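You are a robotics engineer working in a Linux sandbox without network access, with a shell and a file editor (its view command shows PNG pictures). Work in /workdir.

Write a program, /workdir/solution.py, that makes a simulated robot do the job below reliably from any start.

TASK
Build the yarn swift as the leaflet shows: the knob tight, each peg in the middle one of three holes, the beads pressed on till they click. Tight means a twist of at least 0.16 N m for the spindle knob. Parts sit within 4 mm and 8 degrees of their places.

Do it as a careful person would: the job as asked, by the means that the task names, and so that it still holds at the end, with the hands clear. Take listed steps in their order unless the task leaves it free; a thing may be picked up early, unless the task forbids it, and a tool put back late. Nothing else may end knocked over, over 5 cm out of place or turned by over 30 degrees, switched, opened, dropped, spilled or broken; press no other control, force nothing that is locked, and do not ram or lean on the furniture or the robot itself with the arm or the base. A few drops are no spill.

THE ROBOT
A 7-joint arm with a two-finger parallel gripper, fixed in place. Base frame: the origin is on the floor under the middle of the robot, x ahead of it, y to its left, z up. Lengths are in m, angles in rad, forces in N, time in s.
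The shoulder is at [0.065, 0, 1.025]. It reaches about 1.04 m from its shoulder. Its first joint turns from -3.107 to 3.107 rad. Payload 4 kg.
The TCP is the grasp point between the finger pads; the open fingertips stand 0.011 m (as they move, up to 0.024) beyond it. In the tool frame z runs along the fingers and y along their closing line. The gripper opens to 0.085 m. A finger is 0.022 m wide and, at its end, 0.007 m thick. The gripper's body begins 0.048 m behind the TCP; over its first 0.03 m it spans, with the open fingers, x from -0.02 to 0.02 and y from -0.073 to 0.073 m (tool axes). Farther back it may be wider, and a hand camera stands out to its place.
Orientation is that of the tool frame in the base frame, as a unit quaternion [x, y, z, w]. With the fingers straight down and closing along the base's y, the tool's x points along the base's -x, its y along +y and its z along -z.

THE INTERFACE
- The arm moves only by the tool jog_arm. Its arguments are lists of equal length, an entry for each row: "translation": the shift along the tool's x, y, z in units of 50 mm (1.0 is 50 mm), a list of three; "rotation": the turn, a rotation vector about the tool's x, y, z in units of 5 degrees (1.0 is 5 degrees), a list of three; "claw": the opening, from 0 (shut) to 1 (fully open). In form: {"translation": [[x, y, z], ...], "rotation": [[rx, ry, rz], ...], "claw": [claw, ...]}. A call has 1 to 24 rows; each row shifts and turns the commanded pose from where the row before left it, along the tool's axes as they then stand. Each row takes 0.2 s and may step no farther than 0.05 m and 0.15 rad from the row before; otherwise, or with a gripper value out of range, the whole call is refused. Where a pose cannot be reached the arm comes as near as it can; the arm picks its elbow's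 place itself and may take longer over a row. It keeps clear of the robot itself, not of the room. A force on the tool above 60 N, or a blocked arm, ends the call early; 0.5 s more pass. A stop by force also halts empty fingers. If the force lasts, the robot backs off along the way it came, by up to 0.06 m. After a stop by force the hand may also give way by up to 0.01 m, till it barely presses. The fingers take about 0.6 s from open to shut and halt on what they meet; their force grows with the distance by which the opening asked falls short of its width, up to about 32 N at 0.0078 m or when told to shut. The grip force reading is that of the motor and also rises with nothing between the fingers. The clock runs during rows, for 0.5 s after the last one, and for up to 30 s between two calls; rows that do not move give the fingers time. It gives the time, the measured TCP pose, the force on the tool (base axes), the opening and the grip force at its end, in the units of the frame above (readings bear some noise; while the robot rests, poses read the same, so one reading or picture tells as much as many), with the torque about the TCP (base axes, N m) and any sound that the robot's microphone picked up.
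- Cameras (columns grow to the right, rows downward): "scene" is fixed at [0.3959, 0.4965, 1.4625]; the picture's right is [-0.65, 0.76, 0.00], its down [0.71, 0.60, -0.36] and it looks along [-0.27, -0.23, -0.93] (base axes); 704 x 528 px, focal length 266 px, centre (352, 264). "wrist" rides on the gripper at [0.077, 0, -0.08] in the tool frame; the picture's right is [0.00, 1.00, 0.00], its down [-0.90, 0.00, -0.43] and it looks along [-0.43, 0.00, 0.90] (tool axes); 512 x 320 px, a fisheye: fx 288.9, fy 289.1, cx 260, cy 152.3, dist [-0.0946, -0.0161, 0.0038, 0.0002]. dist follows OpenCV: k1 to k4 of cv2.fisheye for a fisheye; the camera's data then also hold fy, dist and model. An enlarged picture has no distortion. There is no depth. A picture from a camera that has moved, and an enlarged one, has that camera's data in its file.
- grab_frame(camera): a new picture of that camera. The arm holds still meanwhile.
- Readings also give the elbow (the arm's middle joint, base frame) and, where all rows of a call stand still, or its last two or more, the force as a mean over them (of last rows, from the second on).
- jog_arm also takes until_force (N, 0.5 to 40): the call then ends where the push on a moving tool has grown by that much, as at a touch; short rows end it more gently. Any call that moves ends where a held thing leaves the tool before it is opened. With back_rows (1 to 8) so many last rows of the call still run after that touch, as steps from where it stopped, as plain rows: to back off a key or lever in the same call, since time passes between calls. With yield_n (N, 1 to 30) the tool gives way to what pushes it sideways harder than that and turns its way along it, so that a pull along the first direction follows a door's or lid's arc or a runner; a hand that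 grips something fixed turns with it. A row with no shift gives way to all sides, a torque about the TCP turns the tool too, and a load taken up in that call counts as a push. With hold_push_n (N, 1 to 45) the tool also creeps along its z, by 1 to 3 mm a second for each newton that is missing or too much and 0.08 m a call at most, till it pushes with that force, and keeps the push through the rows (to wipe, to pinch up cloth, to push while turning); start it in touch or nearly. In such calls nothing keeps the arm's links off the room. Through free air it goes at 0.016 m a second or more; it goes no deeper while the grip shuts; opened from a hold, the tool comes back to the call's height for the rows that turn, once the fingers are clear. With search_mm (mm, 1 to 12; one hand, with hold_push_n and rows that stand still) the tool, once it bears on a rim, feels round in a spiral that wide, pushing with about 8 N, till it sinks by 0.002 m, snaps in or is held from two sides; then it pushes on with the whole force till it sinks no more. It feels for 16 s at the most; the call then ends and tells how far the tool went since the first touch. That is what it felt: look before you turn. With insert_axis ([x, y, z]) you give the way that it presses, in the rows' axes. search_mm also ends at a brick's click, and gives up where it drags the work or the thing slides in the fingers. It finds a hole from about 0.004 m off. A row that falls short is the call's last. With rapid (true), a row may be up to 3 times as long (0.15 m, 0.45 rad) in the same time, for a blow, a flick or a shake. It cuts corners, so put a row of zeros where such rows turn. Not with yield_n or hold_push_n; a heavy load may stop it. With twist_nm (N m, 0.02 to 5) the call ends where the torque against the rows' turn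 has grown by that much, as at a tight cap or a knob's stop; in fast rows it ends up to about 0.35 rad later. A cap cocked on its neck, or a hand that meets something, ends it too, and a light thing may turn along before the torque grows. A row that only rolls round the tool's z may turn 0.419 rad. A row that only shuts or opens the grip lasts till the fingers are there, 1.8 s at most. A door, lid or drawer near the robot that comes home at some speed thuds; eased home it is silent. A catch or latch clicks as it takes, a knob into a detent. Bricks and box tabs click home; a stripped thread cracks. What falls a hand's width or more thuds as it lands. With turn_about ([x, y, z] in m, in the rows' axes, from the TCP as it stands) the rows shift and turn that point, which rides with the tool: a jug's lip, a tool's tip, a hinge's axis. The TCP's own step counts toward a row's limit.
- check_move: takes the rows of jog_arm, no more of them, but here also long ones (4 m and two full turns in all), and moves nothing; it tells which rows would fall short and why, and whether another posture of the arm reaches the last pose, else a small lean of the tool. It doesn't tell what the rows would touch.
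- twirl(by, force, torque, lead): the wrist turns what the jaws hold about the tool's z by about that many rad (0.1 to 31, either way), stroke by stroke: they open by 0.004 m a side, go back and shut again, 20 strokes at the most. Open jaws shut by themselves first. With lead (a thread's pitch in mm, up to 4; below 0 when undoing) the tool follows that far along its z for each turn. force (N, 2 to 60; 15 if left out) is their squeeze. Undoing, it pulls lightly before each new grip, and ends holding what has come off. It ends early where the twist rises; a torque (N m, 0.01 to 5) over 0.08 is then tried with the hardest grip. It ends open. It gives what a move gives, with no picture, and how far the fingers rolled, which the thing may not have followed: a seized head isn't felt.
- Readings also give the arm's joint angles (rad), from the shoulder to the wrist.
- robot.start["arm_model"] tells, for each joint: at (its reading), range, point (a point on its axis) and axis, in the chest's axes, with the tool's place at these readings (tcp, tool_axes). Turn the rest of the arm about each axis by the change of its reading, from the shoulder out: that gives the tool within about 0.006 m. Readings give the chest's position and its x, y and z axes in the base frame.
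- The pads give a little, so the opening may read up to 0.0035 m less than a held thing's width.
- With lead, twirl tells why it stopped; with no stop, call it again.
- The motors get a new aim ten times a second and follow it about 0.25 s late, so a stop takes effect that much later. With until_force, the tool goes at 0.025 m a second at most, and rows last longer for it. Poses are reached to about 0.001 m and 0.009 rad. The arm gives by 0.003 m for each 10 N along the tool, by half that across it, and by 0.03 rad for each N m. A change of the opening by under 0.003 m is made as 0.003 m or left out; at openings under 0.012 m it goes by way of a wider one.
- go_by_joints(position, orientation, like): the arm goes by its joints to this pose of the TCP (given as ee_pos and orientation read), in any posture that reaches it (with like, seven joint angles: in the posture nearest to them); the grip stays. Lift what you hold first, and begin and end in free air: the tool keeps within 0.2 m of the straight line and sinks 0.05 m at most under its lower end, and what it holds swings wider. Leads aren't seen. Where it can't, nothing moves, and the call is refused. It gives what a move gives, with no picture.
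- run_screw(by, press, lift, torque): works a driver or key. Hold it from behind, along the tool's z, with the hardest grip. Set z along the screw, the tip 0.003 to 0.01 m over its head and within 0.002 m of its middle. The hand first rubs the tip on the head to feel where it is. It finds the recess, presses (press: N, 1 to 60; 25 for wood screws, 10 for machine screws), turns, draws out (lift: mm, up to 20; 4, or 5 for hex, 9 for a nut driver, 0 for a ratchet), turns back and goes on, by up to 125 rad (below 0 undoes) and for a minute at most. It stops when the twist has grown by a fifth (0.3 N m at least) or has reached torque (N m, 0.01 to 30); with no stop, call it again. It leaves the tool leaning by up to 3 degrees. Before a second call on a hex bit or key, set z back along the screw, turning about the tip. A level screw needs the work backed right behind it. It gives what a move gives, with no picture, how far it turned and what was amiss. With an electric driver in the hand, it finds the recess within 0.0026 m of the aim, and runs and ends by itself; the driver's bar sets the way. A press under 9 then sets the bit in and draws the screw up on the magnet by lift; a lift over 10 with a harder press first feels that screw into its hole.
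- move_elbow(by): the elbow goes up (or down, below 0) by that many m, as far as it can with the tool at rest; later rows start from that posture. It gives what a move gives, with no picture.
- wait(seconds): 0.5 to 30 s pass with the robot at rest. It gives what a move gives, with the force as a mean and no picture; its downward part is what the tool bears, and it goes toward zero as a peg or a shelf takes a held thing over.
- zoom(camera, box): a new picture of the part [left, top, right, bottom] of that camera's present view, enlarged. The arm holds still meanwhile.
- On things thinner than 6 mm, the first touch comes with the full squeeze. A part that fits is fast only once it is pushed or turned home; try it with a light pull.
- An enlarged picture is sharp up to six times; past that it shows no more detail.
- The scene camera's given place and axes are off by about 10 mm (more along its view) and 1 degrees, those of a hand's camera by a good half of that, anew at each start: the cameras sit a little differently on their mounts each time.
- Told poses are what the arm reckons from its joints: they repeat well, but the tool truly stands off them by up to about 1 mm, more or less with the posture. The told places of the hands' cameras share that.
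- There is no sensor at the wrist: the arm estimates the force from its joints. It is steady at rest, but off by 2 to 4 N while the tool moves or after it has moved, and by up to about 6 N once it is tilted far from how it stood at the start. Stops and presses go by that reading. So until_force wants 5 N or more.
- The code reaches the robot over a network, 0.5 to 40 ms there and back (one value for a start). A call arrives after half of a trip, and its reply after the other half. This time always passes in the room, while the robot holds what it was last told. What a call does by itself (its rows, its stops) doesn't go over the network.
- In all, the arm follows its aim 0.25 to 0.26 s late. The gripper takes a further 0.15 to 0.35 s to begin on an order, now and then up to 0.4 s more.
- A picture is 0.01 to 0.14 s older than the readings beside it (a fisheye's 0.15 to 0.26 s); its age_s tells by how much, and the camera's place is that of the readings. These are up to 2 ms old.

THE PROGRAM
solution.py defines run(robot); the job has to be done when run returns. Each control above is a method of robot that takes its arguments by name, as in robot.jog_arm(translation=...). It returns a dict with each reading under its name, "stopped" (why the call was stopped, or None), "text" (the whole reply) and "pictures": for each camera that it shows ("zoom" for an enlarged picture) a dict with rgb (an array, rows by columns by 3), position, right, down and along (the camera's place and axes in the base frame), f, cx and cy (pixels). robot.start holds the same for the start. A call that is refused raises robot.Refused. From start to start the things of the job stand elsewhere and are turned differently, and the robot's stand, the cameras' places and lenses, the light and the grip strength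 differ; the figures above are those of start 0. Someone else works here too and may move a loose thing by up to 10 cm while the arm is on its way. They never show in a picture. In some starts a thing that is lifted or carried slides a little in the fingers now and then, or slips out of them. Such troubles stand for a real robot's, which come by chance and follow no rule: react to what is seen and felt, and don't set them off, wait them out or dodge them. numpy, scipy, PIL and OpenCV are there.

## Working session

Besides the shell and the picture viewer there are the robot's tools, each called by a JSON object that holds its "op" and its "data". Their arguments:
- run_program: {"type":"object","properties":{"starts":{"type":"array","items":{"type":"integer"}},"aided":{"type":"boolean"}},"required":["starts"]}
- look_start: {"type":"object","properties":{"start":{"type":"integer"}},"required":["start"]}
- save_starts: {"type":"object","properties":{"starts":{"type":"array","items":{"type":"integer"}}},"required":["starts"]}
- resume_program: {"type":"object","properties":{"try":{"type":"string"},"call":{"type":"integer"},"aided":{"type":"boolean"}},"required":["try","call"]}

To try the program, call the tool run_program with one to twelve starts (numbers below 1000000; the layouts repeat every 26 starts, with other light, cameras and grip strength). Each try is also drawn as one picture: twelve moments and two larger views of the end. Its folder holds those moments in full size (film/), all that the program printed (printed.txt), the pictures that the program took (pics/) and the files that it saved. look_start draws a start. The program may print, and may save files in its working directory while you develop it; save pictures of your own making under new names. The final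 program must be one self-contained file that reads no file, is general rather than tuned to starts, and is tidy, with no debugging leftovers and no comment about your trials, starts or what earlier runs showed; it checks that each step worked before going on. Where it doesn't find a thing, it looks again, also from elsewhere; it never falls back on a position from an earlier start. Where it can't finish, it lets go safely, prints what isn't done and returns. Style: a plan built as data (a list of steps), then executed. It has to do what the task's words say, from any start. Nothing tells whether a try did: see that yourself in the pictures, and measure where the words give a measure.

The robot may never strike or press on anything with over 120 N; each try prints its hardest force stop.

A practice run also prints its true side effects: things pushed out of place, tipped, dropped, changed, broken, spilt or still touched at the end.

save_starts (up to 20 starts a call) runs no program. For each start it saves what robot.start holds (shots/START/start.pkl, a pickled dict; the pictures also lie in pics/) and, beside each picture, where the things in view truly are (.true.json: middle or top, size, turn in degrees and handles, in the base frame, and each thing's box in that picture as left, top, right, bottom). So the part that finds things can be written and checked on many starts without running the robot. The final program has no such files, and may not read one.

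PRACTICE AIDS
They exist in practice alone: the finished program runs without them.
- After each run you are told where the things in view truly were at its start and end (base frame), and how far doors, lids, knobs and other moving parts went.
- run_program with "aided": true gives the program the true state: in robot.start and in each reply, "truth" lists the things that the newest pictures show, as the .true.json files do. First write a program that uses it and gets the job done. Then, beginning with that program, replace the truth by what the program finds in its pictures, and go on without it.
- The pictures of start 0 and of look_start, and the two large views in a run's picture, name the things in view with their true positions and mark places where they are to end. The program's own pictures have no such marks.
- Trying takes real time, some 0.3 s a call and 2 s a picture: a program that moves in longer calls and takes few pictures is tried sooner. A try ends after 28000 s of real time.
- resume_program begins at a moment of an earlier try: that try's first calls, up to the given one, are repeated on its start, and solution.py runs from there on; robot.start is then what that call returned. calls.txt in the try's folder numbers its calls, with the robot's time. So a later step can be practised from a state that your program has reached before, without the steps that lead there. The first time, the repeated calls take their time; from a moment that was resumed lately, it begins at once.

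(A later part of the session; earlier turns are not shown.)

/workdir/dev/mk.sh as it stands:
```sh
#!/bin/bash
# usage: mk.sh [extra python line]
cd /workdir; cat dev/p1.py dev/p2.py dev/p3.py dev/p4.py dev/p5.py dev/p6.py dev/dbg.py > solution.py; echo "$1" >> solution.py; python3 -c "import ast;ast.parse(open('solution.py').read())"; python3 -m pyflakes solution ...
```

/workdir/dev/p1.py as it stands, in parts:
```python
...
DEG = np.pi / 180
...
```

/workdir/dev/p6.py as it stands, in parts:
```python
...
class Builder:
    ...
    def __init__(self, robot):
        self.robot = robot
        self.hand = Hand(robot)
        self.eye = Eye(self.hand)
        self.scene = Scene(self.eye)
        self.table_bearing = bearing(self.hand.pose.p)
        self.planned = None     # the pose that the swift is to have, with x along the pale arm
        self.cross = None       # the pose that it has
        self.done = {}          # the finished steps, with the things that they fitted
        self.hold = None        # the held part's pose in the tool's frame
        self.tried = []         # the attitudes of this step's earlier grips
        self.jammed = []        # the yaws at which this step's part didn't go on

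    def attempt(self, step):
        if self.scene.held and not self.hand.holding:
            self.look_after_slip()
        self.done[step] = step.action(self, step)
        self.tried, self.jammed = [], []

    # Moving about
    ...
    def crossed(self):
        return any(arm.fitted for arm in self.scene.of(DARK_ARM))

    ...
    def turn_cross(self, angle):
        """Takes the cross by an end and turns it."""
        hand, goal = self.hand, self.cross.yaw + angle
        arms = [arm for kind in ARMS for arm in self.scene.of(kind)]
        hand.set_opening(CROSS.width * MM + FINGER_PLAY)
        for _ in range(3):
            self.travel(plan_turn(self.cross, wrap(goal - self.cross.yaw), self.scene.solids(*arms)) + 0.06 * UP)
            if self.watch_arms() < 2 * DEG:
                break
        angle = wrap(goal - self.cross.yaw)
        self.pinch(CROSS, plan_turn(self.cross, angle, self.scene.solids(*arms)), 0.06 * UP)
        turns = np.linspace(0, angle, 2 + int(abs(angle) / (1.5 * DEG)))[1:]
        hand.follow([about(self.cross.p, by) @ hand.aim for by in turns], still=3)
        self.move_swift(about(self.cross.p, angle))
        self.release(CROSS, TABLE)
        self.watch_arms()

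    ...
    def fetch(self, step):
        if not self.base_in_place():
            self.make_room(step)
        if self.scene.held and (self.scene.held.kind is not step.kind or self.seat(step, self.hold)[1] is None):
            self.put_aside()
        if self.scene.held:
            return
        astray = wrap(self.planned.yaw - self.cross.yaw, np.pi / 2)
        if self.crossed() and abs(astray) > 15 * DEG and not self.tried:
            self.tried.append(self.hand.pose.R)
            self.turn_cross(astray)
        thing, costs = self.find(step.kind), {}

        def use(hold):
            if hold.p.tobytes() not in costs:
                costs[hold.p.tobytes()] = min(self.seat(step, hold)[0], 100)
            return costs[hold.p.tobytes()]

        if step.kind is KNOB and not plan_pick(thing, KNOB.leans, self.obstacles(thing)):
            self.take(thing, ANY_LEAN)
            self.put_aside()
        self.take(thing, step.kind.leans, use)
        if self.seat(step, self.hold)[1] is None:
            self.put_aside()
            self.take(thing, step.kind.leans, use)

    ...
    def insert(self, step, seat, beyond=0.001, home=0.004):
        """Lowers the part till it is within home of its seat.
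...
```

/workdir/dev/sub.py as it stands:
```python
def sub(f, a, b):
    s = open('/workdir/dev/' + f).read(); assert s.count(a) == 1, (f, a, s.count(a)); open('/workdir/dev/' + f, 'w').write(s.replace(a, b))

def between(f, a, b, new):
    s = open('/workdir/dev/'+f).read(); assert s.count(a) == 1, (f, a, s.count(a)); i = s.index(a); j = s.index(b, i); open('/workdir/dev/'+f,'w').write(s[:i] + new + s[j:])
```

```bash
cd /workdir; awk '/^== dark arm/{f=1} /^== brass/{f=0} f' runs/055_start87/log.txt | cut -c1-170 | grep -v "q0\.[0-4]" | tail -75
```

```text
   t410.0 [363.5 476.7 141.4] F [-0.5  1.2 -2.3] w30.0 el [ 306  147 1332] q [ 0.6  0.8 -0.6  1.5  0.3  0.9  0.6]  
   t411.1 [363.3 476.3 140.8] F [-0.6  1.2 -2.3] w30.0 el [ 306  147 1332] q [ 0.6  0.8 -0.6  1.5  0.3  0.9  0.6]  
   t412.3 [364.1 476.  141.4] F [-1.1  0.9 -2.4] w30.0 el [ 306  147 1332] q [ 0.6  0.8 -0.6  1.5  0.3  0.9  0.6]  
   t415.7 [364.  475.8 112.4] F [-0.5 -0.3 -0.4] w30.0 el [ 315  153 1321] q [ 0.6  0.8 -0.6  1.5  0.3  0.8  0.6] stopped in row 15: the force on the tool changed by as m
   t417.3 [364.  476.2 110.7] F [-0.6  0.5 -2. ] w30.0 el [ 316  153 1320] q [ 0.6  0.8 -0.6  1.5  0.3  0.8  0.6] stopped in row 5: the force on the tool changed by as mu
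   t418.7 [363.8 476.5 110.6] F [-0.4  0.3 -1. ] w30.0 el [ 317  155 1320] q [ 0.6  0.8 -0.6  1.5  0.3  0.8  0.6] stopped in row 4: the force on the tool changed by as mu
   t425.6 [364.8 477.  100.6] F [ 0.3  0.4 -0.4] w30.0 el [ 319  157 1316] q [ 0.6  0.8 -0.6  1.5  0.4  0.8  0.6] stopped in row 4: it sank and bears again, or is held fr
   t426.9 [364.8 477.1 100.5] F [ 0.8  0.5 -0.6] w30.0 el [ 318  156 1317] q [ 0.6  0.8 -0.6  1.5  0.4  0.8  0.6] stopped in row 4: the force on the tool changed by as mu
   t444.0 [363.7 476.5  99.6] F [4.9 1.7 7. ] w30.0 el [ 324  147 1316] q [ 0.5  0.8 -0.6  1.5  0.3  0.7  0.7]  {'the tool went since the first touch': [-0.001, -0.0006, 
   t445.4 [364.7 476.7  99.5] F [2.1 1.6 0.1] w30.0 el [ 327  145 1316] q [ 0.5  0.8 -0.6  1.5  0.3  0.7  0.7] stopped in row 4: the force on the tool changed by as much 
   t462.6 [363.2 476.3  99.3] F [4.1 1.3 2.3] w30.0 el [ 325  143 1318] q [ 0.5  0.8 -0.6  1.6  0.3  0.7  0.7]  {'the tool went since the first touch': [-0.0014, -0.0003,
   t463.9 [363.1 476.1  99.2] F [ 4.   2.5 -0.2] w30.0 el [ 325  142 1318] q [ 0.5  0.8 -0.6  1.6  0.3  0.7  0.7] stopped in row 4: the force on the tool changed by as mu
   t481.0 [363.6 476.2  99. ] F [1.8 3.2 3.4] w30.0 el [ 325  141 1318] q [ 0.5  0.8 -0.6  1.6  0.3  0.7  0.7]  {'the tool went since the first touch': [0.0004, 0.0001, -
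   t482.4 [363.2 476.1  99.2] F [ 0.2  1.9 -2.8] w30.0 el [ 327  142 1317] q [ 0.5  0.8 -0.6  1.6  0.3  0.7  0.7] stopped in row 4: the force on the tool changed by as mu
   t487.8 [362.7 476.5 147.2] F [-0.4  1.5 -4.6] w30.0 el [ 312  128 1336] q [ 0.5  0.7 -0.7  1.5  0.3  0.8  0.7]  
dark arm across it, notch down: the dark arm doesn't go on
== dark arm across it, notch down  t=488
   t488.8 [320.6 464.3 156.9] F [ 1.5 -0.2 -2.7] w30.0 el [ 281  134 1357] q [ 0.6  0.7 -0.6  1.6  0.3  0.9  0.6]  
   t489.9 [321.  464.  157.2] F [ 0.8  0.4 -2.5] w30.0 el [ 280  135 1357] q [ 0.6  0.7 -0.6  1.6  0.3  0.9  0.6]  
   v62 pale arm q0.96 n407 at [353.36 510.94  62.  ] d [-1.71  0.65  0.  ] rot [ 0.    0.   -0.32]
   t491.0 [321.  464.  157.2] F [ 1.   0.3 -2.6] w30.0 el [ 280  135 1357] q [ 0.6  0.7 -0.6  1.6  0.3  0.9  0.6]  
   v63 pale arm q0.96 n408 at [353.41 510.95  62.  ] d [0.05 0.01 0.  ] rot [0. 0. 0.]
   t492.2 [321.  464.  157.2] F [ 0.9  0.3 -2.5] w30.0 el [ 280  135 1357] q [ 0.6  0.7 -0.6  1.6  0.3  0.9  0.6]  
   v64 dark arm q0.73 n126 at [311.31 501.77 131.89] d [-0.43  3.74  3.54] rot [ 2.22 -0.32  0.  ]
   v64 pale arm q0.98 n179 at [353.71 510.7   62.  ] d [ 0.3  -0.26  0.  ] rot [ 0.    0.   -0.03]
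   v64 pale arm q0.98 n179 at [353.71 510.7   62.  ] d [ 0.3  -0.26  0.  ] rot [ 0.    0.   -0.03]
   v64 base q0.81 n94 at [354.97 510.07  -0.  ] d [ 1.26 -0.63  0.  ] rot [0. 0. 0.]
   v64 base q0.81 n94 at [354.97 510.07  -0.  ] d [ 1.26 -0.63  0.  ] rot [0. 0. 0.]
   t494.1 [364.6 472.9 146.7] F [-2.4  2.5 -5.4] w30.0 el [ 304  153 1331] q [ 0.6  0.8 -0.6  1.4  0.3  1.   0.6]  
   t495.4 [365.1 473.6 139.1] F [-1.5  1.8 -4. ] w30.0 el [ 305  156 1329] q [ 0.6  0.8 -0.6  1.4  0.3  0.9  0.6]  
   t496.6 [363.7 473.4 138.6] F [-1.6  1.5 -3.3] w30.0 el [ 305  156 1329] q [ 0.6  0.8 -0.6  1.4  0.3  0.9  0.6]  
   t497.7 [364.6 472.8 139.3] F [-1.4  1.3 -3.3] w30.0 el [ 305  154 1328] q [ 0.6  0.8 -0.6  1.4  0.3  0.9  0.6]  
   t500.1 [364.9 473.1 124.1] F [ 0.6 -0.5 -1.5] w30.0 el [ 310  158 1324] q [ 0.6  0.8 -0.6  1.5  0.3  0.9  0.6] stopped in row 9: the force on the tool changed by as mu
   t501.4 [365.1 473.3 124. ] F [ 0.2 -0.7 -2.1] w30.0 el [ 311  157 1323] q [ 0.6  0.8 -0.6  1.4  0.3  0.9  0.6] stopped in row 4: the force on the tool changed by as mu
   t505.3 [365.2 475.7 111.1] F [-0.3  1.3 -2.4] w30.0 el [ 317  157 1318] q [ 0.6  0.8 -0.6  1.5  0.3  0.8  0.6] stopped in row 4: it sank and bears again, or is held fr
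   t506.8 [364.6 476.5 108.4] F [-0.1  2.7 -1.9] w30.0 el [ 318  155 1318] q [ 0.6  0.8 -0.6  1.5  0.3  0.8  0.7] stopped in row 5: the force on the tool changed by as mu
   t508.7 [364.4 477.  100.3] F [-0.4  2.8  1.8] w30.0 el [ 319  160 1314] q [ 0.6  0.8 -0.6  1.5  0.3  0.8  0.6] stopped in row 7: the force on the tool changed by as mu
   t510.1 [364.3 476.9 100.3] F [-0.6  2.7  1.9] w30.0 el [ 320  158 1315] q [ 0.6  0.8 -0.6  1.5  0.3  0.8  0.6] stopped in row 4: the force on the tool changed by as mu
   t527.2 [365.1 477.2  99.8] F [-0.2  2.2  5.1] w30.0 el [ 324  154 1313] q [ 0.6  0.8 -0.6  1.5  0.3  0.8  0.7]  {'the tool went since the first touch': [0.0006, 0.0, -
   t528.5 [365.  477.2  99.9] F [-1.2  3.8  0.2] w30.0 el [ 323  155 1313] q [ 0.6  0.8 -0.6  1.5  0.3  0.8  0.7] stopped in row 4: the force on the tool changed by as mu
   t545.7 [364.7 477.7  99.3] F [ 3.6 -1.2  2.4] w30.0 el [ 324  153 1313] q [ 0.5  0.8 -0.6  1.5  0.3  0.8  0.7]  {'the tool went since the first touch': [-0.0003, 0.000
   t547.0 [364.6 476.9  99.2] F [-0.4  0.7  0. ] w30.0 el [ 324  151 1314] q [ 0.5  0.8 -0.6  1.5  0.3  0.8  0.7] stopped in row 4: the force on the tool changed by as mu
   t564.1 [362.8 476.2  98.4] F [-6.6 -4.7  6.8] w30.0 el [ 322  147 1318] q [ 0.5  0.8 -0.6  1.6  0.3  0.7  0.6]  {'the tool went since the first touch': [-0.0023, -0.00
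   t565.5 [363.3 476.2  98.5] F [-2.7  0.1  0.5] w30.0 el [ 324  146 1319] q [ 0.5  0.8 -0.6  1.6  0.3  0.7  0.7] stopped in row 4: the force on the tool changed by as mu
   t570.4 [366.1 479.2 142.3] F [-0.5  1.8 -4.8] w30.0 el [ 309  138 1334] q [ 0.5  0.8 -0.6  1.5  0.3  0.8  0.7]  
dark arm across it, notch down: the dark arm doesn't go on
== dark arm across it, notch down  t=570
   t571.4 [320.6 461.4 154.9] F [ 0.7 -0.2 -1.9] w30.0 el [ 279  144 1353] q [ 0.6  0.7 -0.6  1.5  0.3  0.9  0.6]  
   t572.5 [321.5 461.9 154.6] F [ 0.6 -0.3 -2.4] w30.0 el [ 279  145 1352] q [ 0.6  0.7 -0.6  1.5  0.3  0.9  0.6]  
   v65 pale arm q0.88 n391 at [355.07 510.7   62.  ] d [0.1  0.63 0.  ] rot [0.  0.  1.8]
   t573.6 [321.5 461.9 154.7] F [ 0.6 -0.3 -2.5] w30.0 el [ 279  145 1352] q [ 0.6  0.7 -0.6  1.5  0.3  0.9  0.6]  
   v66 pale arm q0.89 n391 at [355.05 510.66  62.  ] d [-0.02 -0.03  0.  ] rot [ 0.  0. -0.]
   t574.8 [321.5 461.9 154.7] F [ 0.6 -0.3 -2.5] w30.0 el [ 279  145 1352] q [ 0.6  0.7 -0.6  1.5  0.3  0.9  0.6]  
   v67 dark arm q0.73 n126 at [312.38 498.45 128.48] d [ 0.47 -0.19  0.6 ] rot [ 0.15 -1.39  0.1 ]
   v67 pale arm q0.99 n177 at [355.46 510.47  62.  ] d [ 0.41 -0.19  0.  ] rot [ 0.    0.   -0.01]
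   v67 pale arm q0.99 n177 at [355.46 510.47  62.  ] d [ 0.41 -0.19  0.  ] rot [ 0.    0.   -0.01]
   v67 base q0.86 n95 at [355.16 510.04  -0.  ] d [-0.31 -0.43  0.  ] rot [0. 0. 0.]
   v67 base q0.86 n95 at [355.16 510.04  -0.  ] d [-0.31 -0.43  0.  ] rot [0. 0. 0.]
   t576.7 [366.4 473.9 145.7] F [-0.1  0.9 -3.1] w30.0 el [ 309  154 1327] q [ 0.6  0.8 -0.6  1.4  0.3  1.   0.7]  
   t578.0 [365.4 473.2 139.4] F [ 0.   1.7 -1.4] w30.0 el [ 309  155 1325] q [ 0.6  0.8 -0.6  1.4  0.3  1.   0.7]  
   t579.2 [365.8 473.8 138.7] F [-1.   1.9 -0.8] w30.0 el [ 311  156 1323] q [ 0.6  0.8 -0.6  1.4  0.3  1.   0.7]  
   t582.8 [365.  475.3 112.1] F [-2.8  1.4 -0.7] w30.0 el [ 321  161 1313] q [ 0.6  0.8 -0.6  1.4  0.3  0.9  0.7] stopped in row 15: the force on the tool changed by as m
   t584.1 [365.1 475.4 112.1] F [-2.   1.3  0.5] w30.0 el [ 321  161 1313] q [ 0.6  0.8 -0.6  1.4  0.3  0.9  0.7] stopped in row 4: the force on the tool changed by as mu
   t589.8 [364.9 477.7  99.1] F [-1.6  0.7 -0.9] w30.0 el [ 325  168 1303] q [ 0.6  0.9 -0.6  1.4  0.3  0.9  0.7] stopped in row 4: it sank and bears again, or is held fr
   t591.1 [365.  477.8  99. ] F [-1.6  0.9 -1.1] w30.0 el [ 327  167 1303] q [ 0.6  0.9 -0.6  1.4  0.3  0.9  0.7] stopped in row 4: the force on the tool changed by as mu
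   t598.0 [365.7 477.8  89.2] F [0.4 1.5 0. ] w30.0 el [ 327  165 1304] q [ 0.6  0.9 -0.6  1.5  0.3  0.8  0.7] stopped in row 4: it sank and bears again, or is held from 
   t598.9 [365.8 477.9  89.1] F [0.2 0.4 4. ] w30.0 el [ 327  165 1305] q [ 0.6  0.9 -0.6  1.5  0.3  0.8  0.7]  
   t600.9 [365.7 477.8  89.2] F [ 1.1  1.7 -1.6] w41.3 el [ 326  165 1305] q [ 0.6  0.9 -0.6  1.5  0.3  0.8  0.7]  
   t603.0 [365.8 478.  147.8] F [ 0.7  1.9 -0.5] w41.3 el [ 310  149 1327] q [ 0.6  0.8 -0.6  1.4  0.3  1.   0.7]  
   t604.1 [365.9 478.2 147.4] F [ 0.7  2.1 -0.4] w41.3 el [ 310  150 1328] q [ 0.6  0.8 -0.6  1.4  0.3  1.   0.7]  
   v68 cross q0.91 n269 at [354.16 510.56  62.  ] d [-0.99  0.52  0.  ] rot [0.   0.   1.36]
   t605.2 [365.9 478.2 147.5] F [ 0.6  2.  -0.5] w41.3 el [ 310  150 1328] q [ 0.6  0.8 -0.6  1.4  0.3  1.   0.7]  
   v69 cross q0.91 n269 at [354.18 510.55  62.  ] d [ 0.02 -0.01  0.  ] rot [ 0.  0. -0.]
   t606.3 [365.9 478.2 147.5] F [ 0.6  2.1 -0.5] w41.3 el [ 310  150 1328] q [ 0.6  0.8 -0.6  1.4  0.3  1.   0.7]  
   v70 dark arm q0.99 n177 at [354.5  510.09  61.54] d [ 0.32 -0.45 -0.46] rot [-0.36  0.35 -0.23]
```

```bash
cd /workdir; for f in runs/04[4-9]_start*/log.txt runs/05*_start*/log.txt; do grep "doesn't go on" $f | sort | uniq -c | sed "s|^|$(dirname $f | cut -c6-) |" | cut -c1-70; done | awk '{k=$3" "$4; c[k" x"$2]++} END{for (i in c) print i, c[i]}' | sort; ls -d runs/04[4-9]_start* runs/05*_start* | wc -l; awk '/^== dark arm/{f=1} /^== brass/{f=0} f' runs/055_start87/log.txt | cut -c1-150 | grep -v "q0\.[0-4]" | head -42 | grep "  v"
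```

```text
ball bearing x1 34
ball bearing x3 1
bead 4 x4 1
dark arm x1 1
dark arm x2 1
peg 4 x1 1
74
   v59 dark arm q0.51 n272 at [304.17 233.32  -0.35] d [-10.63   9.75  -0.35] rot [ 0.    0.   -0.05]
   v59 dark arm q0.66 n281 at [300.62 236.96  -0.23] d [-0.12 -0.84 -0.23] rot [ 0.    0.   -0.05]
   v59 dark arm q0.60 n267 at [286.72 251.07  -0.11] d [ 0.05 -0.95 -0.11] rot [ 0.    0.   -0.04]
   v59 dark arm q0.76 n258 at [260.47 277.63  -2.2 ] d [ 1.92 -2.83 -2.2 ] rot [ 0.    0.   -0.06]
   v59 dark arm q0.50 n275 at [236.17 302.24  -3.  ] d [-8.32  7.57 -3.  ] rot [ 0.    0.   -0.06]
   v59 dark arm q0.96 n267 at [230.38 308.12   0.02] d [-0.04 -0.78  0.02] rot [ 0.    0.   -0.04]
   v59 dark arm q0.72 n246 at [203.32 335.45  -1.55] d [ 1.02 -1.9  -1.55] rot [ 0.    0.   -0.03]
   v59 dark arm q0.54 n226 at [176.16 363.25  -3.1 ] d [ 1.99 -2.54 -3.1 ] rot [ 0.    0.   -0.12]
   v59 dark arm q0.62 n197 at [160.25 379.38  -1.93] d [ 0.14 -0.63 -1.93] rot [ 0.    0.   -0.13]
   v60 pale arm q0.92 n403 at [354.88 511.4   62.  ] d [-0.81  0.07  0.  ] rot [0.   0.   0.06]
   v61 dark arm q0.84 n127 at [312.94 499.98 125.15] d [ 0.19  0.3  -3.1 ] rot [-1.88 -0.63  0.12]
   v61 pale arm q0.99 n179 at [355.25 511.15  62.  ] d [ 0.37 -0.26  0.  ] rot [ 0.    0.   -0.01]
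   v61 pale arm q0.99 n179 at [355.25 511.15  62.  ] d [ 0.37 -0.26  0.  ] rot [ 0.    0.   -0.01]
   v61 base q0.92 n93 at [355.07 510.29  -0.  ] d [-0.18 -0.86  0.  ] rot [0. 0. 0.]
   v61 base q0.92 n93 at [355.07 510.29  -0.  ] d [-0.18 -0.86  0.  ] rot [0. 0. 0.]
```

```bash
cd /workdir; dev/mk.sh "_LOG['verbose']=True; _LOG['state']='/workdir/runs/055_start81/state_0460.pkl'; _LOG['until']='peg 1 in its middle hole'"
```

```text
(no output)
```

{"op": "resume_program", "data": {"try": "055_start81", "call": 343}}

```text
start 81: the program ran to its end; ended at 852 s after 158 calls; force stops 0; side effects: none; picture: runs/056_start81/film.png
truly, at the start (base frame, m): swift base middle [0.565, 0.261, 0.794], turned -53.0 degrees; ball bearing middle [0.811, 0.08, 0.745], turned -50.0 degrees; thrust washer middle [0.759, 0.139, 0.744], turned 20.0 degrees; brass collar middle [0.805, -0.022, 0.746], turned 142.0 degrees; pale arm middle [0.484, 0.159, 0.751], turned -46.0 degrees; dark arm middle [0.453, 0.101, 0.751], turned -45.0 degrees; yarn peg middle [0.665, -0.049, 0.795], turned 100.0 degrees; yarn rest disc middle [0.358, 0.423, 0.745], turned 128.0 degrees; yarn peg middle [0.714, -0.04, 0.795], turned 100.0 degrees; yarn rest disc middle [0.444, 0.33, 0.745], turned 177.0 degrees; yarn peg middle [0.674, -0.098, 0.795], turned 100.0 degrees; yarn rest disc middle [0.178, 0.4, 0.745], turned 134.0 degrees; yarn peg middle [0.723, -0.09, 0.795], turned 100.0 degrees; yarn rest disc middle [0.275, 0.372, 0.745], turned 111.0 degrees; spindle knob middle [0.627, 0.109, 0.749], turned 80.0 degrees; peg bead middle [0.503, 0.37, 0.75], turned -96.0 degrees
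truly, at the end (base frame, m): swift base middle [0.565, 0.261, 0.794], turned -53.0 degrees; brass collar middle [0.565, 0.261, 0.83], turned -132.0 degrees; pale arm middle [0.565, 0.262, 0.813], turned -4.0 degrees; dark arm middle [0.565, 0.262, 0.813], turned 87.0 degrees; yarn peg middle [0.704, 0.253, 0.857], turned 111.0 degrees; yarn rest disc middle [0.358, 0.423, 0.745], turned 128.0 degrees; yarn peg middle [0.714, -0.04, 0.795], turned 100.0 degrees; yarn rest disc middle [0.444, 0.33, 0.745], turned 177.0 degrees; yarn peg middle [0.674, -0.098, 0.795], turned 100.0 degrees; yarn rest disc middle [0.178, 0.4, 0.745], turned 134.0 degrees; yarn peg middle [0.723, -0.09, 0.795], turned 100.0 degrees; yarn rest disc middle [0.275, 0.372, 0.745], turned 111.0 degrees; spindle knob middle [0.565, 0.261, 0.846], turned 119.0 degrees; peg bead middle [0.503, 0.37, 0.75], turned -96.0 degrees; peg bead middle [0.481, 0.519, 0.75], turned 40.0 degrees; peg bead middle [0.438, 0.549, 0.75], turned -9.0 degrees
knob, screwed tight: the fingers couldn't get at the spindle knob
knob, screwed tight: the fingers couldn't get at the spindle knob
peg 1 in its middle hole: dev stop
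```

```bash
cd /workdir; cat runs/056_start81/log.txt | cut -c1-130 | awk '{k=$1 $2 $3; if (k!=p) print; p=k}' | awk '/^   t/{n++; if (n%4) next} {print}' | head -80
```

```text
== knob, screwed tight  t=460
   t464.3 [607.8 -69.1 275.8] F [ 1.   2.  -1.3] w85.3 el [ 176 -127 1409] q [-0.8  0.4 -0.9  1.7  0.7  0.7 -0.6]  
   t468.9 [604.9  85.9 275.6] F [ 2.2 -1.  -1.5] w85.3 el [ 207  -91 1407] q [-0.5  0.4 -0.9  1.7  0.7  0.7 -0.6]  
   v1 spindle knob q0.48 n91 at [558.81 111.83  -0.94] d [-4.19 -3.17 -0.94] rot [ 0.   0.  10.7]
   t477.3 [378.5 286.3 276. ] F [ 2.4  0.  -1.7] w40.9 el [ 185   22 1425] q [ 0.2  0.3 -1.   1.8  0.8  1.1 -1.7]  
   v2 cross q0.90 n99 at [565.24 261.12  62.  ] d [-0.88 -1.67  0.  ] rot [0.   0.   0.92]
   v3 cross q0.90 n100 at [565.3  261.02  62.  ] d [ 0.05 -0.1   0.  ] rot [ 0.    0.   -0.04]
   t482.8 [377.  281.2 138. ] F [ 2.   1.6 -0.7] w40.9 el [ 226   94 1399] q [ 0.5  0.5 -0.6  2.1  1.1  0.8 -2. ]  
   t492.3 [406.9 363.4  96.6] F [ 0.1 -0.7 -1.3] w40.9 el [ 276  199 1326] q [ 0.8  0.8 -0.5  1.6  0.9  1.1 -2.3]  
   v4 cross q0.97 n92 at [565.65 260.74  62.  ] d [ 0.36 -0.28  0.  ] rot [ 0.    0.   -0.29]
knob, screwed tight: the fingers couldn't get at the spindle knob
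== knob, screwed tight  t=495
   t496.9 [407.6 363.5 159.4] F [ 1.9  0.6 -3.5] w40.9 el [ 264  172 1351] q [ 0.7  0.7 -0.6  1.6  0.8  1.2 -2.2]  
   t507.0 [462.9 102.7 155.8] F [0.9 0.4 0.1] w40.9 el [ 222 -200 1357] q [-0.9  0.7 -1.2  2.1  0.7  0.5  0.3]  
   v5 cross q0.85 n101 at [565.23 261.09  62.  ] d [-0.43  0.35  0.  ] rot [0.   0.   1.78]
   v6 cross q0.86 n100 at [565.22 261.05  62.  ] d [-0.01 -0.05  0.  ] rot [ 0.  0. -0.]
   t513.6 [466.2  99.5  95.3] F [ 2.  -0.5  0.6] w40.9 el [ 266 -192 1337] q [-0.7  0.7 -1.   2.2  0.8  0.3  0.2]  
   t522.0 [556.7  72.6  96.3] F [ 0.3 -0.3 -1.3] w40.9 el [ 332 -262 1209] q [-0.7  1.1 -1.3  1.6  0.8  1.   0.9]  
   v7 cross q0.92 n93 at [564.74 261.58  62.  ] d [-0.49  0.53  0.  ] rot [0.   0.   0.17]
   t527.6 [556.7  72.9 159.4] F [ 1.6  0.1 -2.1] w40.9 el [ 308 -232 1273] q [-0.7  1.  -1.2  1.6  0.5  1.   1.1]  
   t539.1 [375.7 270.  155. ] F [ 2.3 -0.2 -0.3] w40.9 el [ 213   67 1410] q [ 0.5  0.4 -0.7  2.1  1.   0.8 -1.9]  
   v8 cross q0.93 n96 at [565.14 261.97  62.  ] d [0.4  0.39 0.  ] rot [ 0.   0.  -1.4]
   v9 cross q0.93 n95 at [565.14 262.    62.  ] d [0.01 0.02 0.  ] rot [0.   0.   0.01]
   t545.7 [376.6 274.9  95.5] F [2.  0.  0.3] w40.9 el [ 251  116 1381] q [ 0.6  0.6 -0.6  2.2  1.3  0.7 -2.2]  
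   t555.0 [408.2 365.3 148.7] F [ 1.8  0.4 -2.3] w40.9 el [ 265  177 1346] q [ 0.7  0.7 -0.6  1.6  0.9  1.2 -2.2]  
   v10 cross q0.96 n93 at [565.71 261.39  62.  ] d [ 0.57 -0.61  0.  ] rot [ 0.    0.   -0.47]
   v11 cross q0.91 n96 at [565.69 261.45  62.  ] d [-0.02  0.06  0.  ] rot [0.   0.   0.01]
knob, screwed tight: the fingers couldn't get at the spindle knob
== knob, screwed tight  t=557
   t563.0 [558.6 113.1 221.2] F [ 0.7  1.1 -1.8] w40.9 el [ 242  -30 1402] q [-0.1  0.5 -0.6  1.7  0.5  0.9 -0.8]  
   t567.3 [558.5 113.4 221. ] F [ 0.8  1.1 -1.7] w44.1 el [ 243  -31 1402] q [-0.1  0.5 -0.6  1.7  0.5  0.9 -0.8]  
   v12 spindle knob q0.71 n152 at [554.02 112.39   0.58] d [ 0.16 -0.04  0.58] rot [ 0.    0.   -0.74]
   t574.4 [553.4 112.7  23.8] F [1.  0.9 0.3] w44.1 el [ 374   -8 1303] q [-0.   0.9 -0.4  1.6  0.4  0.7 -0.7]  
   t580.6 [523.4 240.  159.6] F [ 2.1 -1.2 -2.7] w33.9 el [ 318   52 1353] q [ 0.2  0.7 -0.4  1.4  0.3  1.1 -0.3]  
   v13 spindle knob q0.80 n142 at [523.56 239.94 127.66] d [-0.51 -0.22 -0.44] rot [ 0.01 -0.06 -0.61]
   v13 base q0.87 n90 at [564.91 261.1   -0.  ] d [-0.78 -0.35  0.  ] rot [0. 0. 0.]
   t585.3 [564.7 261.  137.5] F [ 2.  -0.5 -0.1] w33.9 el [ 351   71 1319] q [ 0.3  0.8 -0.4  1.3  0.3  1.1 -0.2]  
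   t712.1 [564.8 261.1 124.2] F [ 1.4 -0.7 -1.7] w50.8 el [ 280  227 1302] q [ 0.8  0.8  0.7  1.3 -0.5  1.2 -2.9]  {'fingers rolle
   t770.9 [564.9 260.5 172.5] F [ 2.5 -0.2 -3. ] w43.2 el [ 282  182 1331] q [ 0.7  0.7  0.4  1.2 -0.3  1.2 -2. ]  
   v14 cross q0.67 n305 at [565.27 261.19  62.  ] d [0.36 0.09 0.  ] rot [0.   0.   0.08]
   v15 spindle knob q0.76 n140 at [565.19 260.86  97.17] d [-0.08 -0.34  0.67] rot [-0.59  0.17  1.62]
== peg 1 in its middle hole  t=772
   t777.7 [531.5 192.9 173.2] F [ 2.1  0.8 -2.4] w40.3 el [ 296   32 1371] q [ 0.2  0.6 -0.5  1.6  0.5  1.  -1.6]  
   t786.2 [461.6 102.8 156.2] F [1.8 0.4 0.9] w40.3 el [ 222 -200 1357] q [-0.9  0.7 -1.2  2.1  0.7  0.5  0.3]  
   v16 cross q0.87 n99 at [565.19 261.67  62.  ] d [-0.08  0.47  0.  ] rot [0.   0.   1.57]
   v17 cross q0.89 n97 at [565.2  261.67  62.  ] d [ 0.01 -0.    0.  ] rot [ 0.    0.   -0.01]
   t792.9 [466.5 100.3  96.5] F [ 1.2 -0.2  0.7] w29.9 el [ 266 -190 1338] q [-0.7  0.7 -1.   2.2  0.8  0.3  0.2]  
   t801.9 [559.1  73.6 148.3] F [ 0.8  0.3 -3. ] w40.9 el [ 320 -256 1233] q [-0.8  1.1 -1.3  1.6  0.7  1.1  1. ]  
   v18 cross q0.89 n93 at [565.01 262.01  62.  ] d [-0.19  0.34  0.  ] rot [0.   0.   0.34]
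   v19 cross q0.91 n94 at [564.98 261.93  62.  ] d [-0.03 -0.09  0.  ] rot [ 0.  0. -0.]
   t813.1 [651.2 -44.6 220.8] F [ 0.7  0.9 -1.5] w40.9 el [ 269  -86 1379] q [-0.4  0.6 -0.5  1.5  0.5  0.8 -0.6]  
   t818.0 [651.2 -44.6 220.9] F [ 0.8  0.8 -1.7] w24.9 el [ 269  -86 1379] q [-0.4  0.6 -0.5  1.5  0.5  0.8 -0.6]  
   v20 yarn peg q0.91 n104 at [664.58 -49.82   4.97] d [-0.12 -0.13  0.27] rot [0. 0. 0.]
   t824.8 [661.  -48.9  88.1] F [ 2.5 -0.6  0.1] w24.9 el [ 336  -79 1333] q [-0.3  0.8 -0.3  1.6  0.6  0.5 -0.7]  
   t831.4 [664.4 258.1 218.5] F [ 1.2 -1.5 -1.9] w13.9 el [ 327   68 1341] q [ 0.3  0.7 -0.4  1.2  0.5  1.  -0.8]  
   v21 cross q0.52 n172 at [572.27 262.21  62.  ] d [7.3  0.28 0.  ] rot [ 0.    0.   -2.04]
   v22 cross q0.51 n178 at [572.55 262.44  62.  ] d [0.28 0.23 0.  ] rot [ 0.   0.  -0.1]
   t835.5 [664.4 258.4 187.4] F [ 1.6  0.2 -0.4] w13.9 el [ 336   73 1334] q [ 0.3  0.8 -0.4  1.3  0.6  0.9 -0.9]  
   v23 yarn peg q0.73 n93 at [668.67 257.89 103.26] d [ 0.59 -0.66 -0.84] rot [-0.47 -0.49 -0.  ]
   v23 pale arm q0.90 n147 at [565.88 262.09  62.  ] d [-6.67 -0.35  0.  ] rot [0.  0.  0.2]
   t841.9 [700.9 252.  150.1] F [2.1 1.3 0.5] w13.9 el [ 367   81 1301] q [ 0.3  0.9 -0.4  1.2  0.6  0.9 -0.8]  
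   v24 cross q0.80 n61 at [565.66 261.89  62.  ] d [-0.21 -0.2   0.  ] rot [0.   0.   0.55]
   t847.2 [700.7 251.9 207.1] F [ 1.1 -0.1 -2.8] w24.9 el [ 352   77 1316] q [ 0.3  0.8 -0.4  1.1  0.5  1.1 -0.8]  
   v25 cross q0.60 n161 at [566.11 262.09  62.  ] d [0.45 0.19 0.  ] rot [0.   0.   0.13]
   v26 yarn peg q0.73 n104 at [704.36 252.26  66.87] d [-1.47 -0.98  0.07] rot [-0.11 -0.02 -0.  ]
peg 1 in its middle hole: dev stop
Not done: peg 2 in its middle hole; peg 3 in its middle hole; peg 4 in its middle hole; check the pegs; disc 1 over its peg; disc 
```

```bash
cd /workdir; python3 - <<'E'
import sys; sys.path.insert(0,'dev')
from sub import sub, between
sub('p6.py','''        self.jammed = []        # the yaws at which this step's part didn't go on
''','''        self.jammed = []        # the yaws at which this step's part didn't go on
        self.turned = False     # whether the cross has been turned for this step
''')
sub('p6.py','''        self.tried, self.jammed = [], []
''','''        self.tried, self.jammed, self.turned = [], [], False
''')
sub('p6.py','''        if self.crossed() and abs(astray) > 15 * DEG and not self.tried:
            self.tried.append(self.hand.pose.R)
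''','''        if self.crossed() and abs(astray) > 15 * DEG and not self.turned:
''')
sub('p6.py','''        hand, goal = self.hand, self.cross.yaw + angle
''','''        hand, goal, self.turned = self.hand, self.cross.yaw + angle, True
''')
E
dev/mk.sh "_LOG['verbose']=True; _LOG['state']='/workdir/runs/055_start81/state_0460.pkl'; _LOG['until']='knob, screwed tight'
_add = Scene.add
def _hook(b):
    Scene.add = lambda s, kind, m: _add(s, kind, m) if b.turned else None
_LOG['hook'] = _hook"
```

```text
(no output)
```

{"op": "resume_program", "data": {"try": "055_start81", "call": 343}}

```text
start 81: the program ran to its end; ended at 785 s after 132 calls; force stops 0; side effects: none; picture: runs/057_start81/film.png
truly, at the start (base frame, m): swift base middle [0.565, 0.261, 0.794], turned -53.0 degrees; ball bearing middle [0.811, 0.08, 0.745], turned -50.0 degrees; thrust washer middle [0.759, 0.139, 0.744], turned 20.0 degrees; brass collar middle [0.805, -0.022, 0.746], turned 142.0 degrees; pale arm middle [0.484, 0.159, 0.751], turned -46.0 degrees; dark arm middle [0.453, 0.101, 0.751], turned -45.0 degrees; yarn peg middle [0.665, -0.049, 0.795], turned 100.0 degrees; yarn rest disc middle [0.358, 0.423, 0.745], turned 128.0 degrees; yarn peg middle [0.714, -0.04, 0.795], turned 100.0 degrees; yarn rest disc middle [0.444, 0.33, 0.745], turned 177.0 degrees; yarn peg middle [0.674, -0.098, 0.795], turned 100.0 degrees; yarn rest disc middle [0.178, 0.4, 0.745], turned 134.0 degrees; yarn peg middle [0.723, -0.09, 0.795], turned 100.0 degrees; yarn rest disc middle [0.275, 0.372, 0.745], turned 111.0 degrees; spindle knob middle [0.627, 0.109, 0.749], turned 80.0 degrees; peg bead middle [0.503, 0.37, 0.75], turned -96.0 degrees
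truly, at the end (base frame, m): swift base middle [0.565, 0.261, 0.794], turned -53.0 degrees; thrust washer middle [0.565, 0.262, 0.797], turned 23.0 degrees; brass collar middle [0.565, 0.262, 0.83], turned -161.0 degrees; pale arm middle [0.566, 0.261, 0.813], turned -33.0 degrees; dark arm middle [0.566, 0.261, 0.813], turned 59.0 degrees; yarn peg middle [0.665, -0.049, 0.795], turned 100.0 degrees; yarn rest disc middle [0.358, 0.423, 0.745], turned 128.0 degrees; yarn peg middle [0.714, -0.04, 0.795], turned 100.0 degrees; yarn rest disc middle [0.444, 0.33, 0.745], turned 177.0 degrees; yarn peg middle [0.674, -0.098, 0.795], turned 100.0 degrees; yarn rest disc middle [0.178, 0.4, 0.745], turned 134.0 degrees; yarn peg middle [0.723, -0.09, 0.795], turned 100.0 degrees; yarn rest disc middle [0.275, 0.372, 0.745], turned 111.0 degrees; spindle knob middle [0.565, 0.261, 0.846], turned 121.0 degrees; peg bead middle [0.503, 0.37, 0.75], turned -96.0 degrees; peg bead middle [0.481, 0.519, 0.75], turned 40.0 degrees
knob, screwed tight: dev stop
```

```bash
cd /workdir; mkdir -p dev/bak/c10; cp dev/p[1-6].py dev/bak/c10/; cat dev/p[1-6].py > solution.py; python3 -m pyflakes solution.py; python3 -c "import solution; print(len(solution.PLAN))"; wc -l solution.py; awk 'length>122' solution.py | wc -l; grep -n "open(\|pickle\|truth\|_LOG\|imwrite\|start [0-9]" solution.py; sed -n 1,30p solution.py
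```

```text
29
2120 solution.py
2
"""Builds the yarn swift: finds the parts with the hand camera and fits them in the leaflet's order."""
from collections import Counter
from dataclasses import dataclass, field, replace
from typing import Callable

import cv2
import numpy as np
from scipy.optimize import least_squares
from scipy.spatial.transform import Rotation

MM = 1e-3
DEG = np.pi / 180
UP = np.array([0.0, 0.0, 1.0])
TABLE = 0.74


class Trouble(Exception):
    """An attempt at a step went wrong."""


class Lost(Trouble):
    """A part is nowhere to be found; trying again won't help."""


# ---------------------------------------------------------------- geometry

def wrap(angle, period=2 * np.pi):
    return (angle + period / 2) % period - period / 2
python3.13: No module named pyflakes
```

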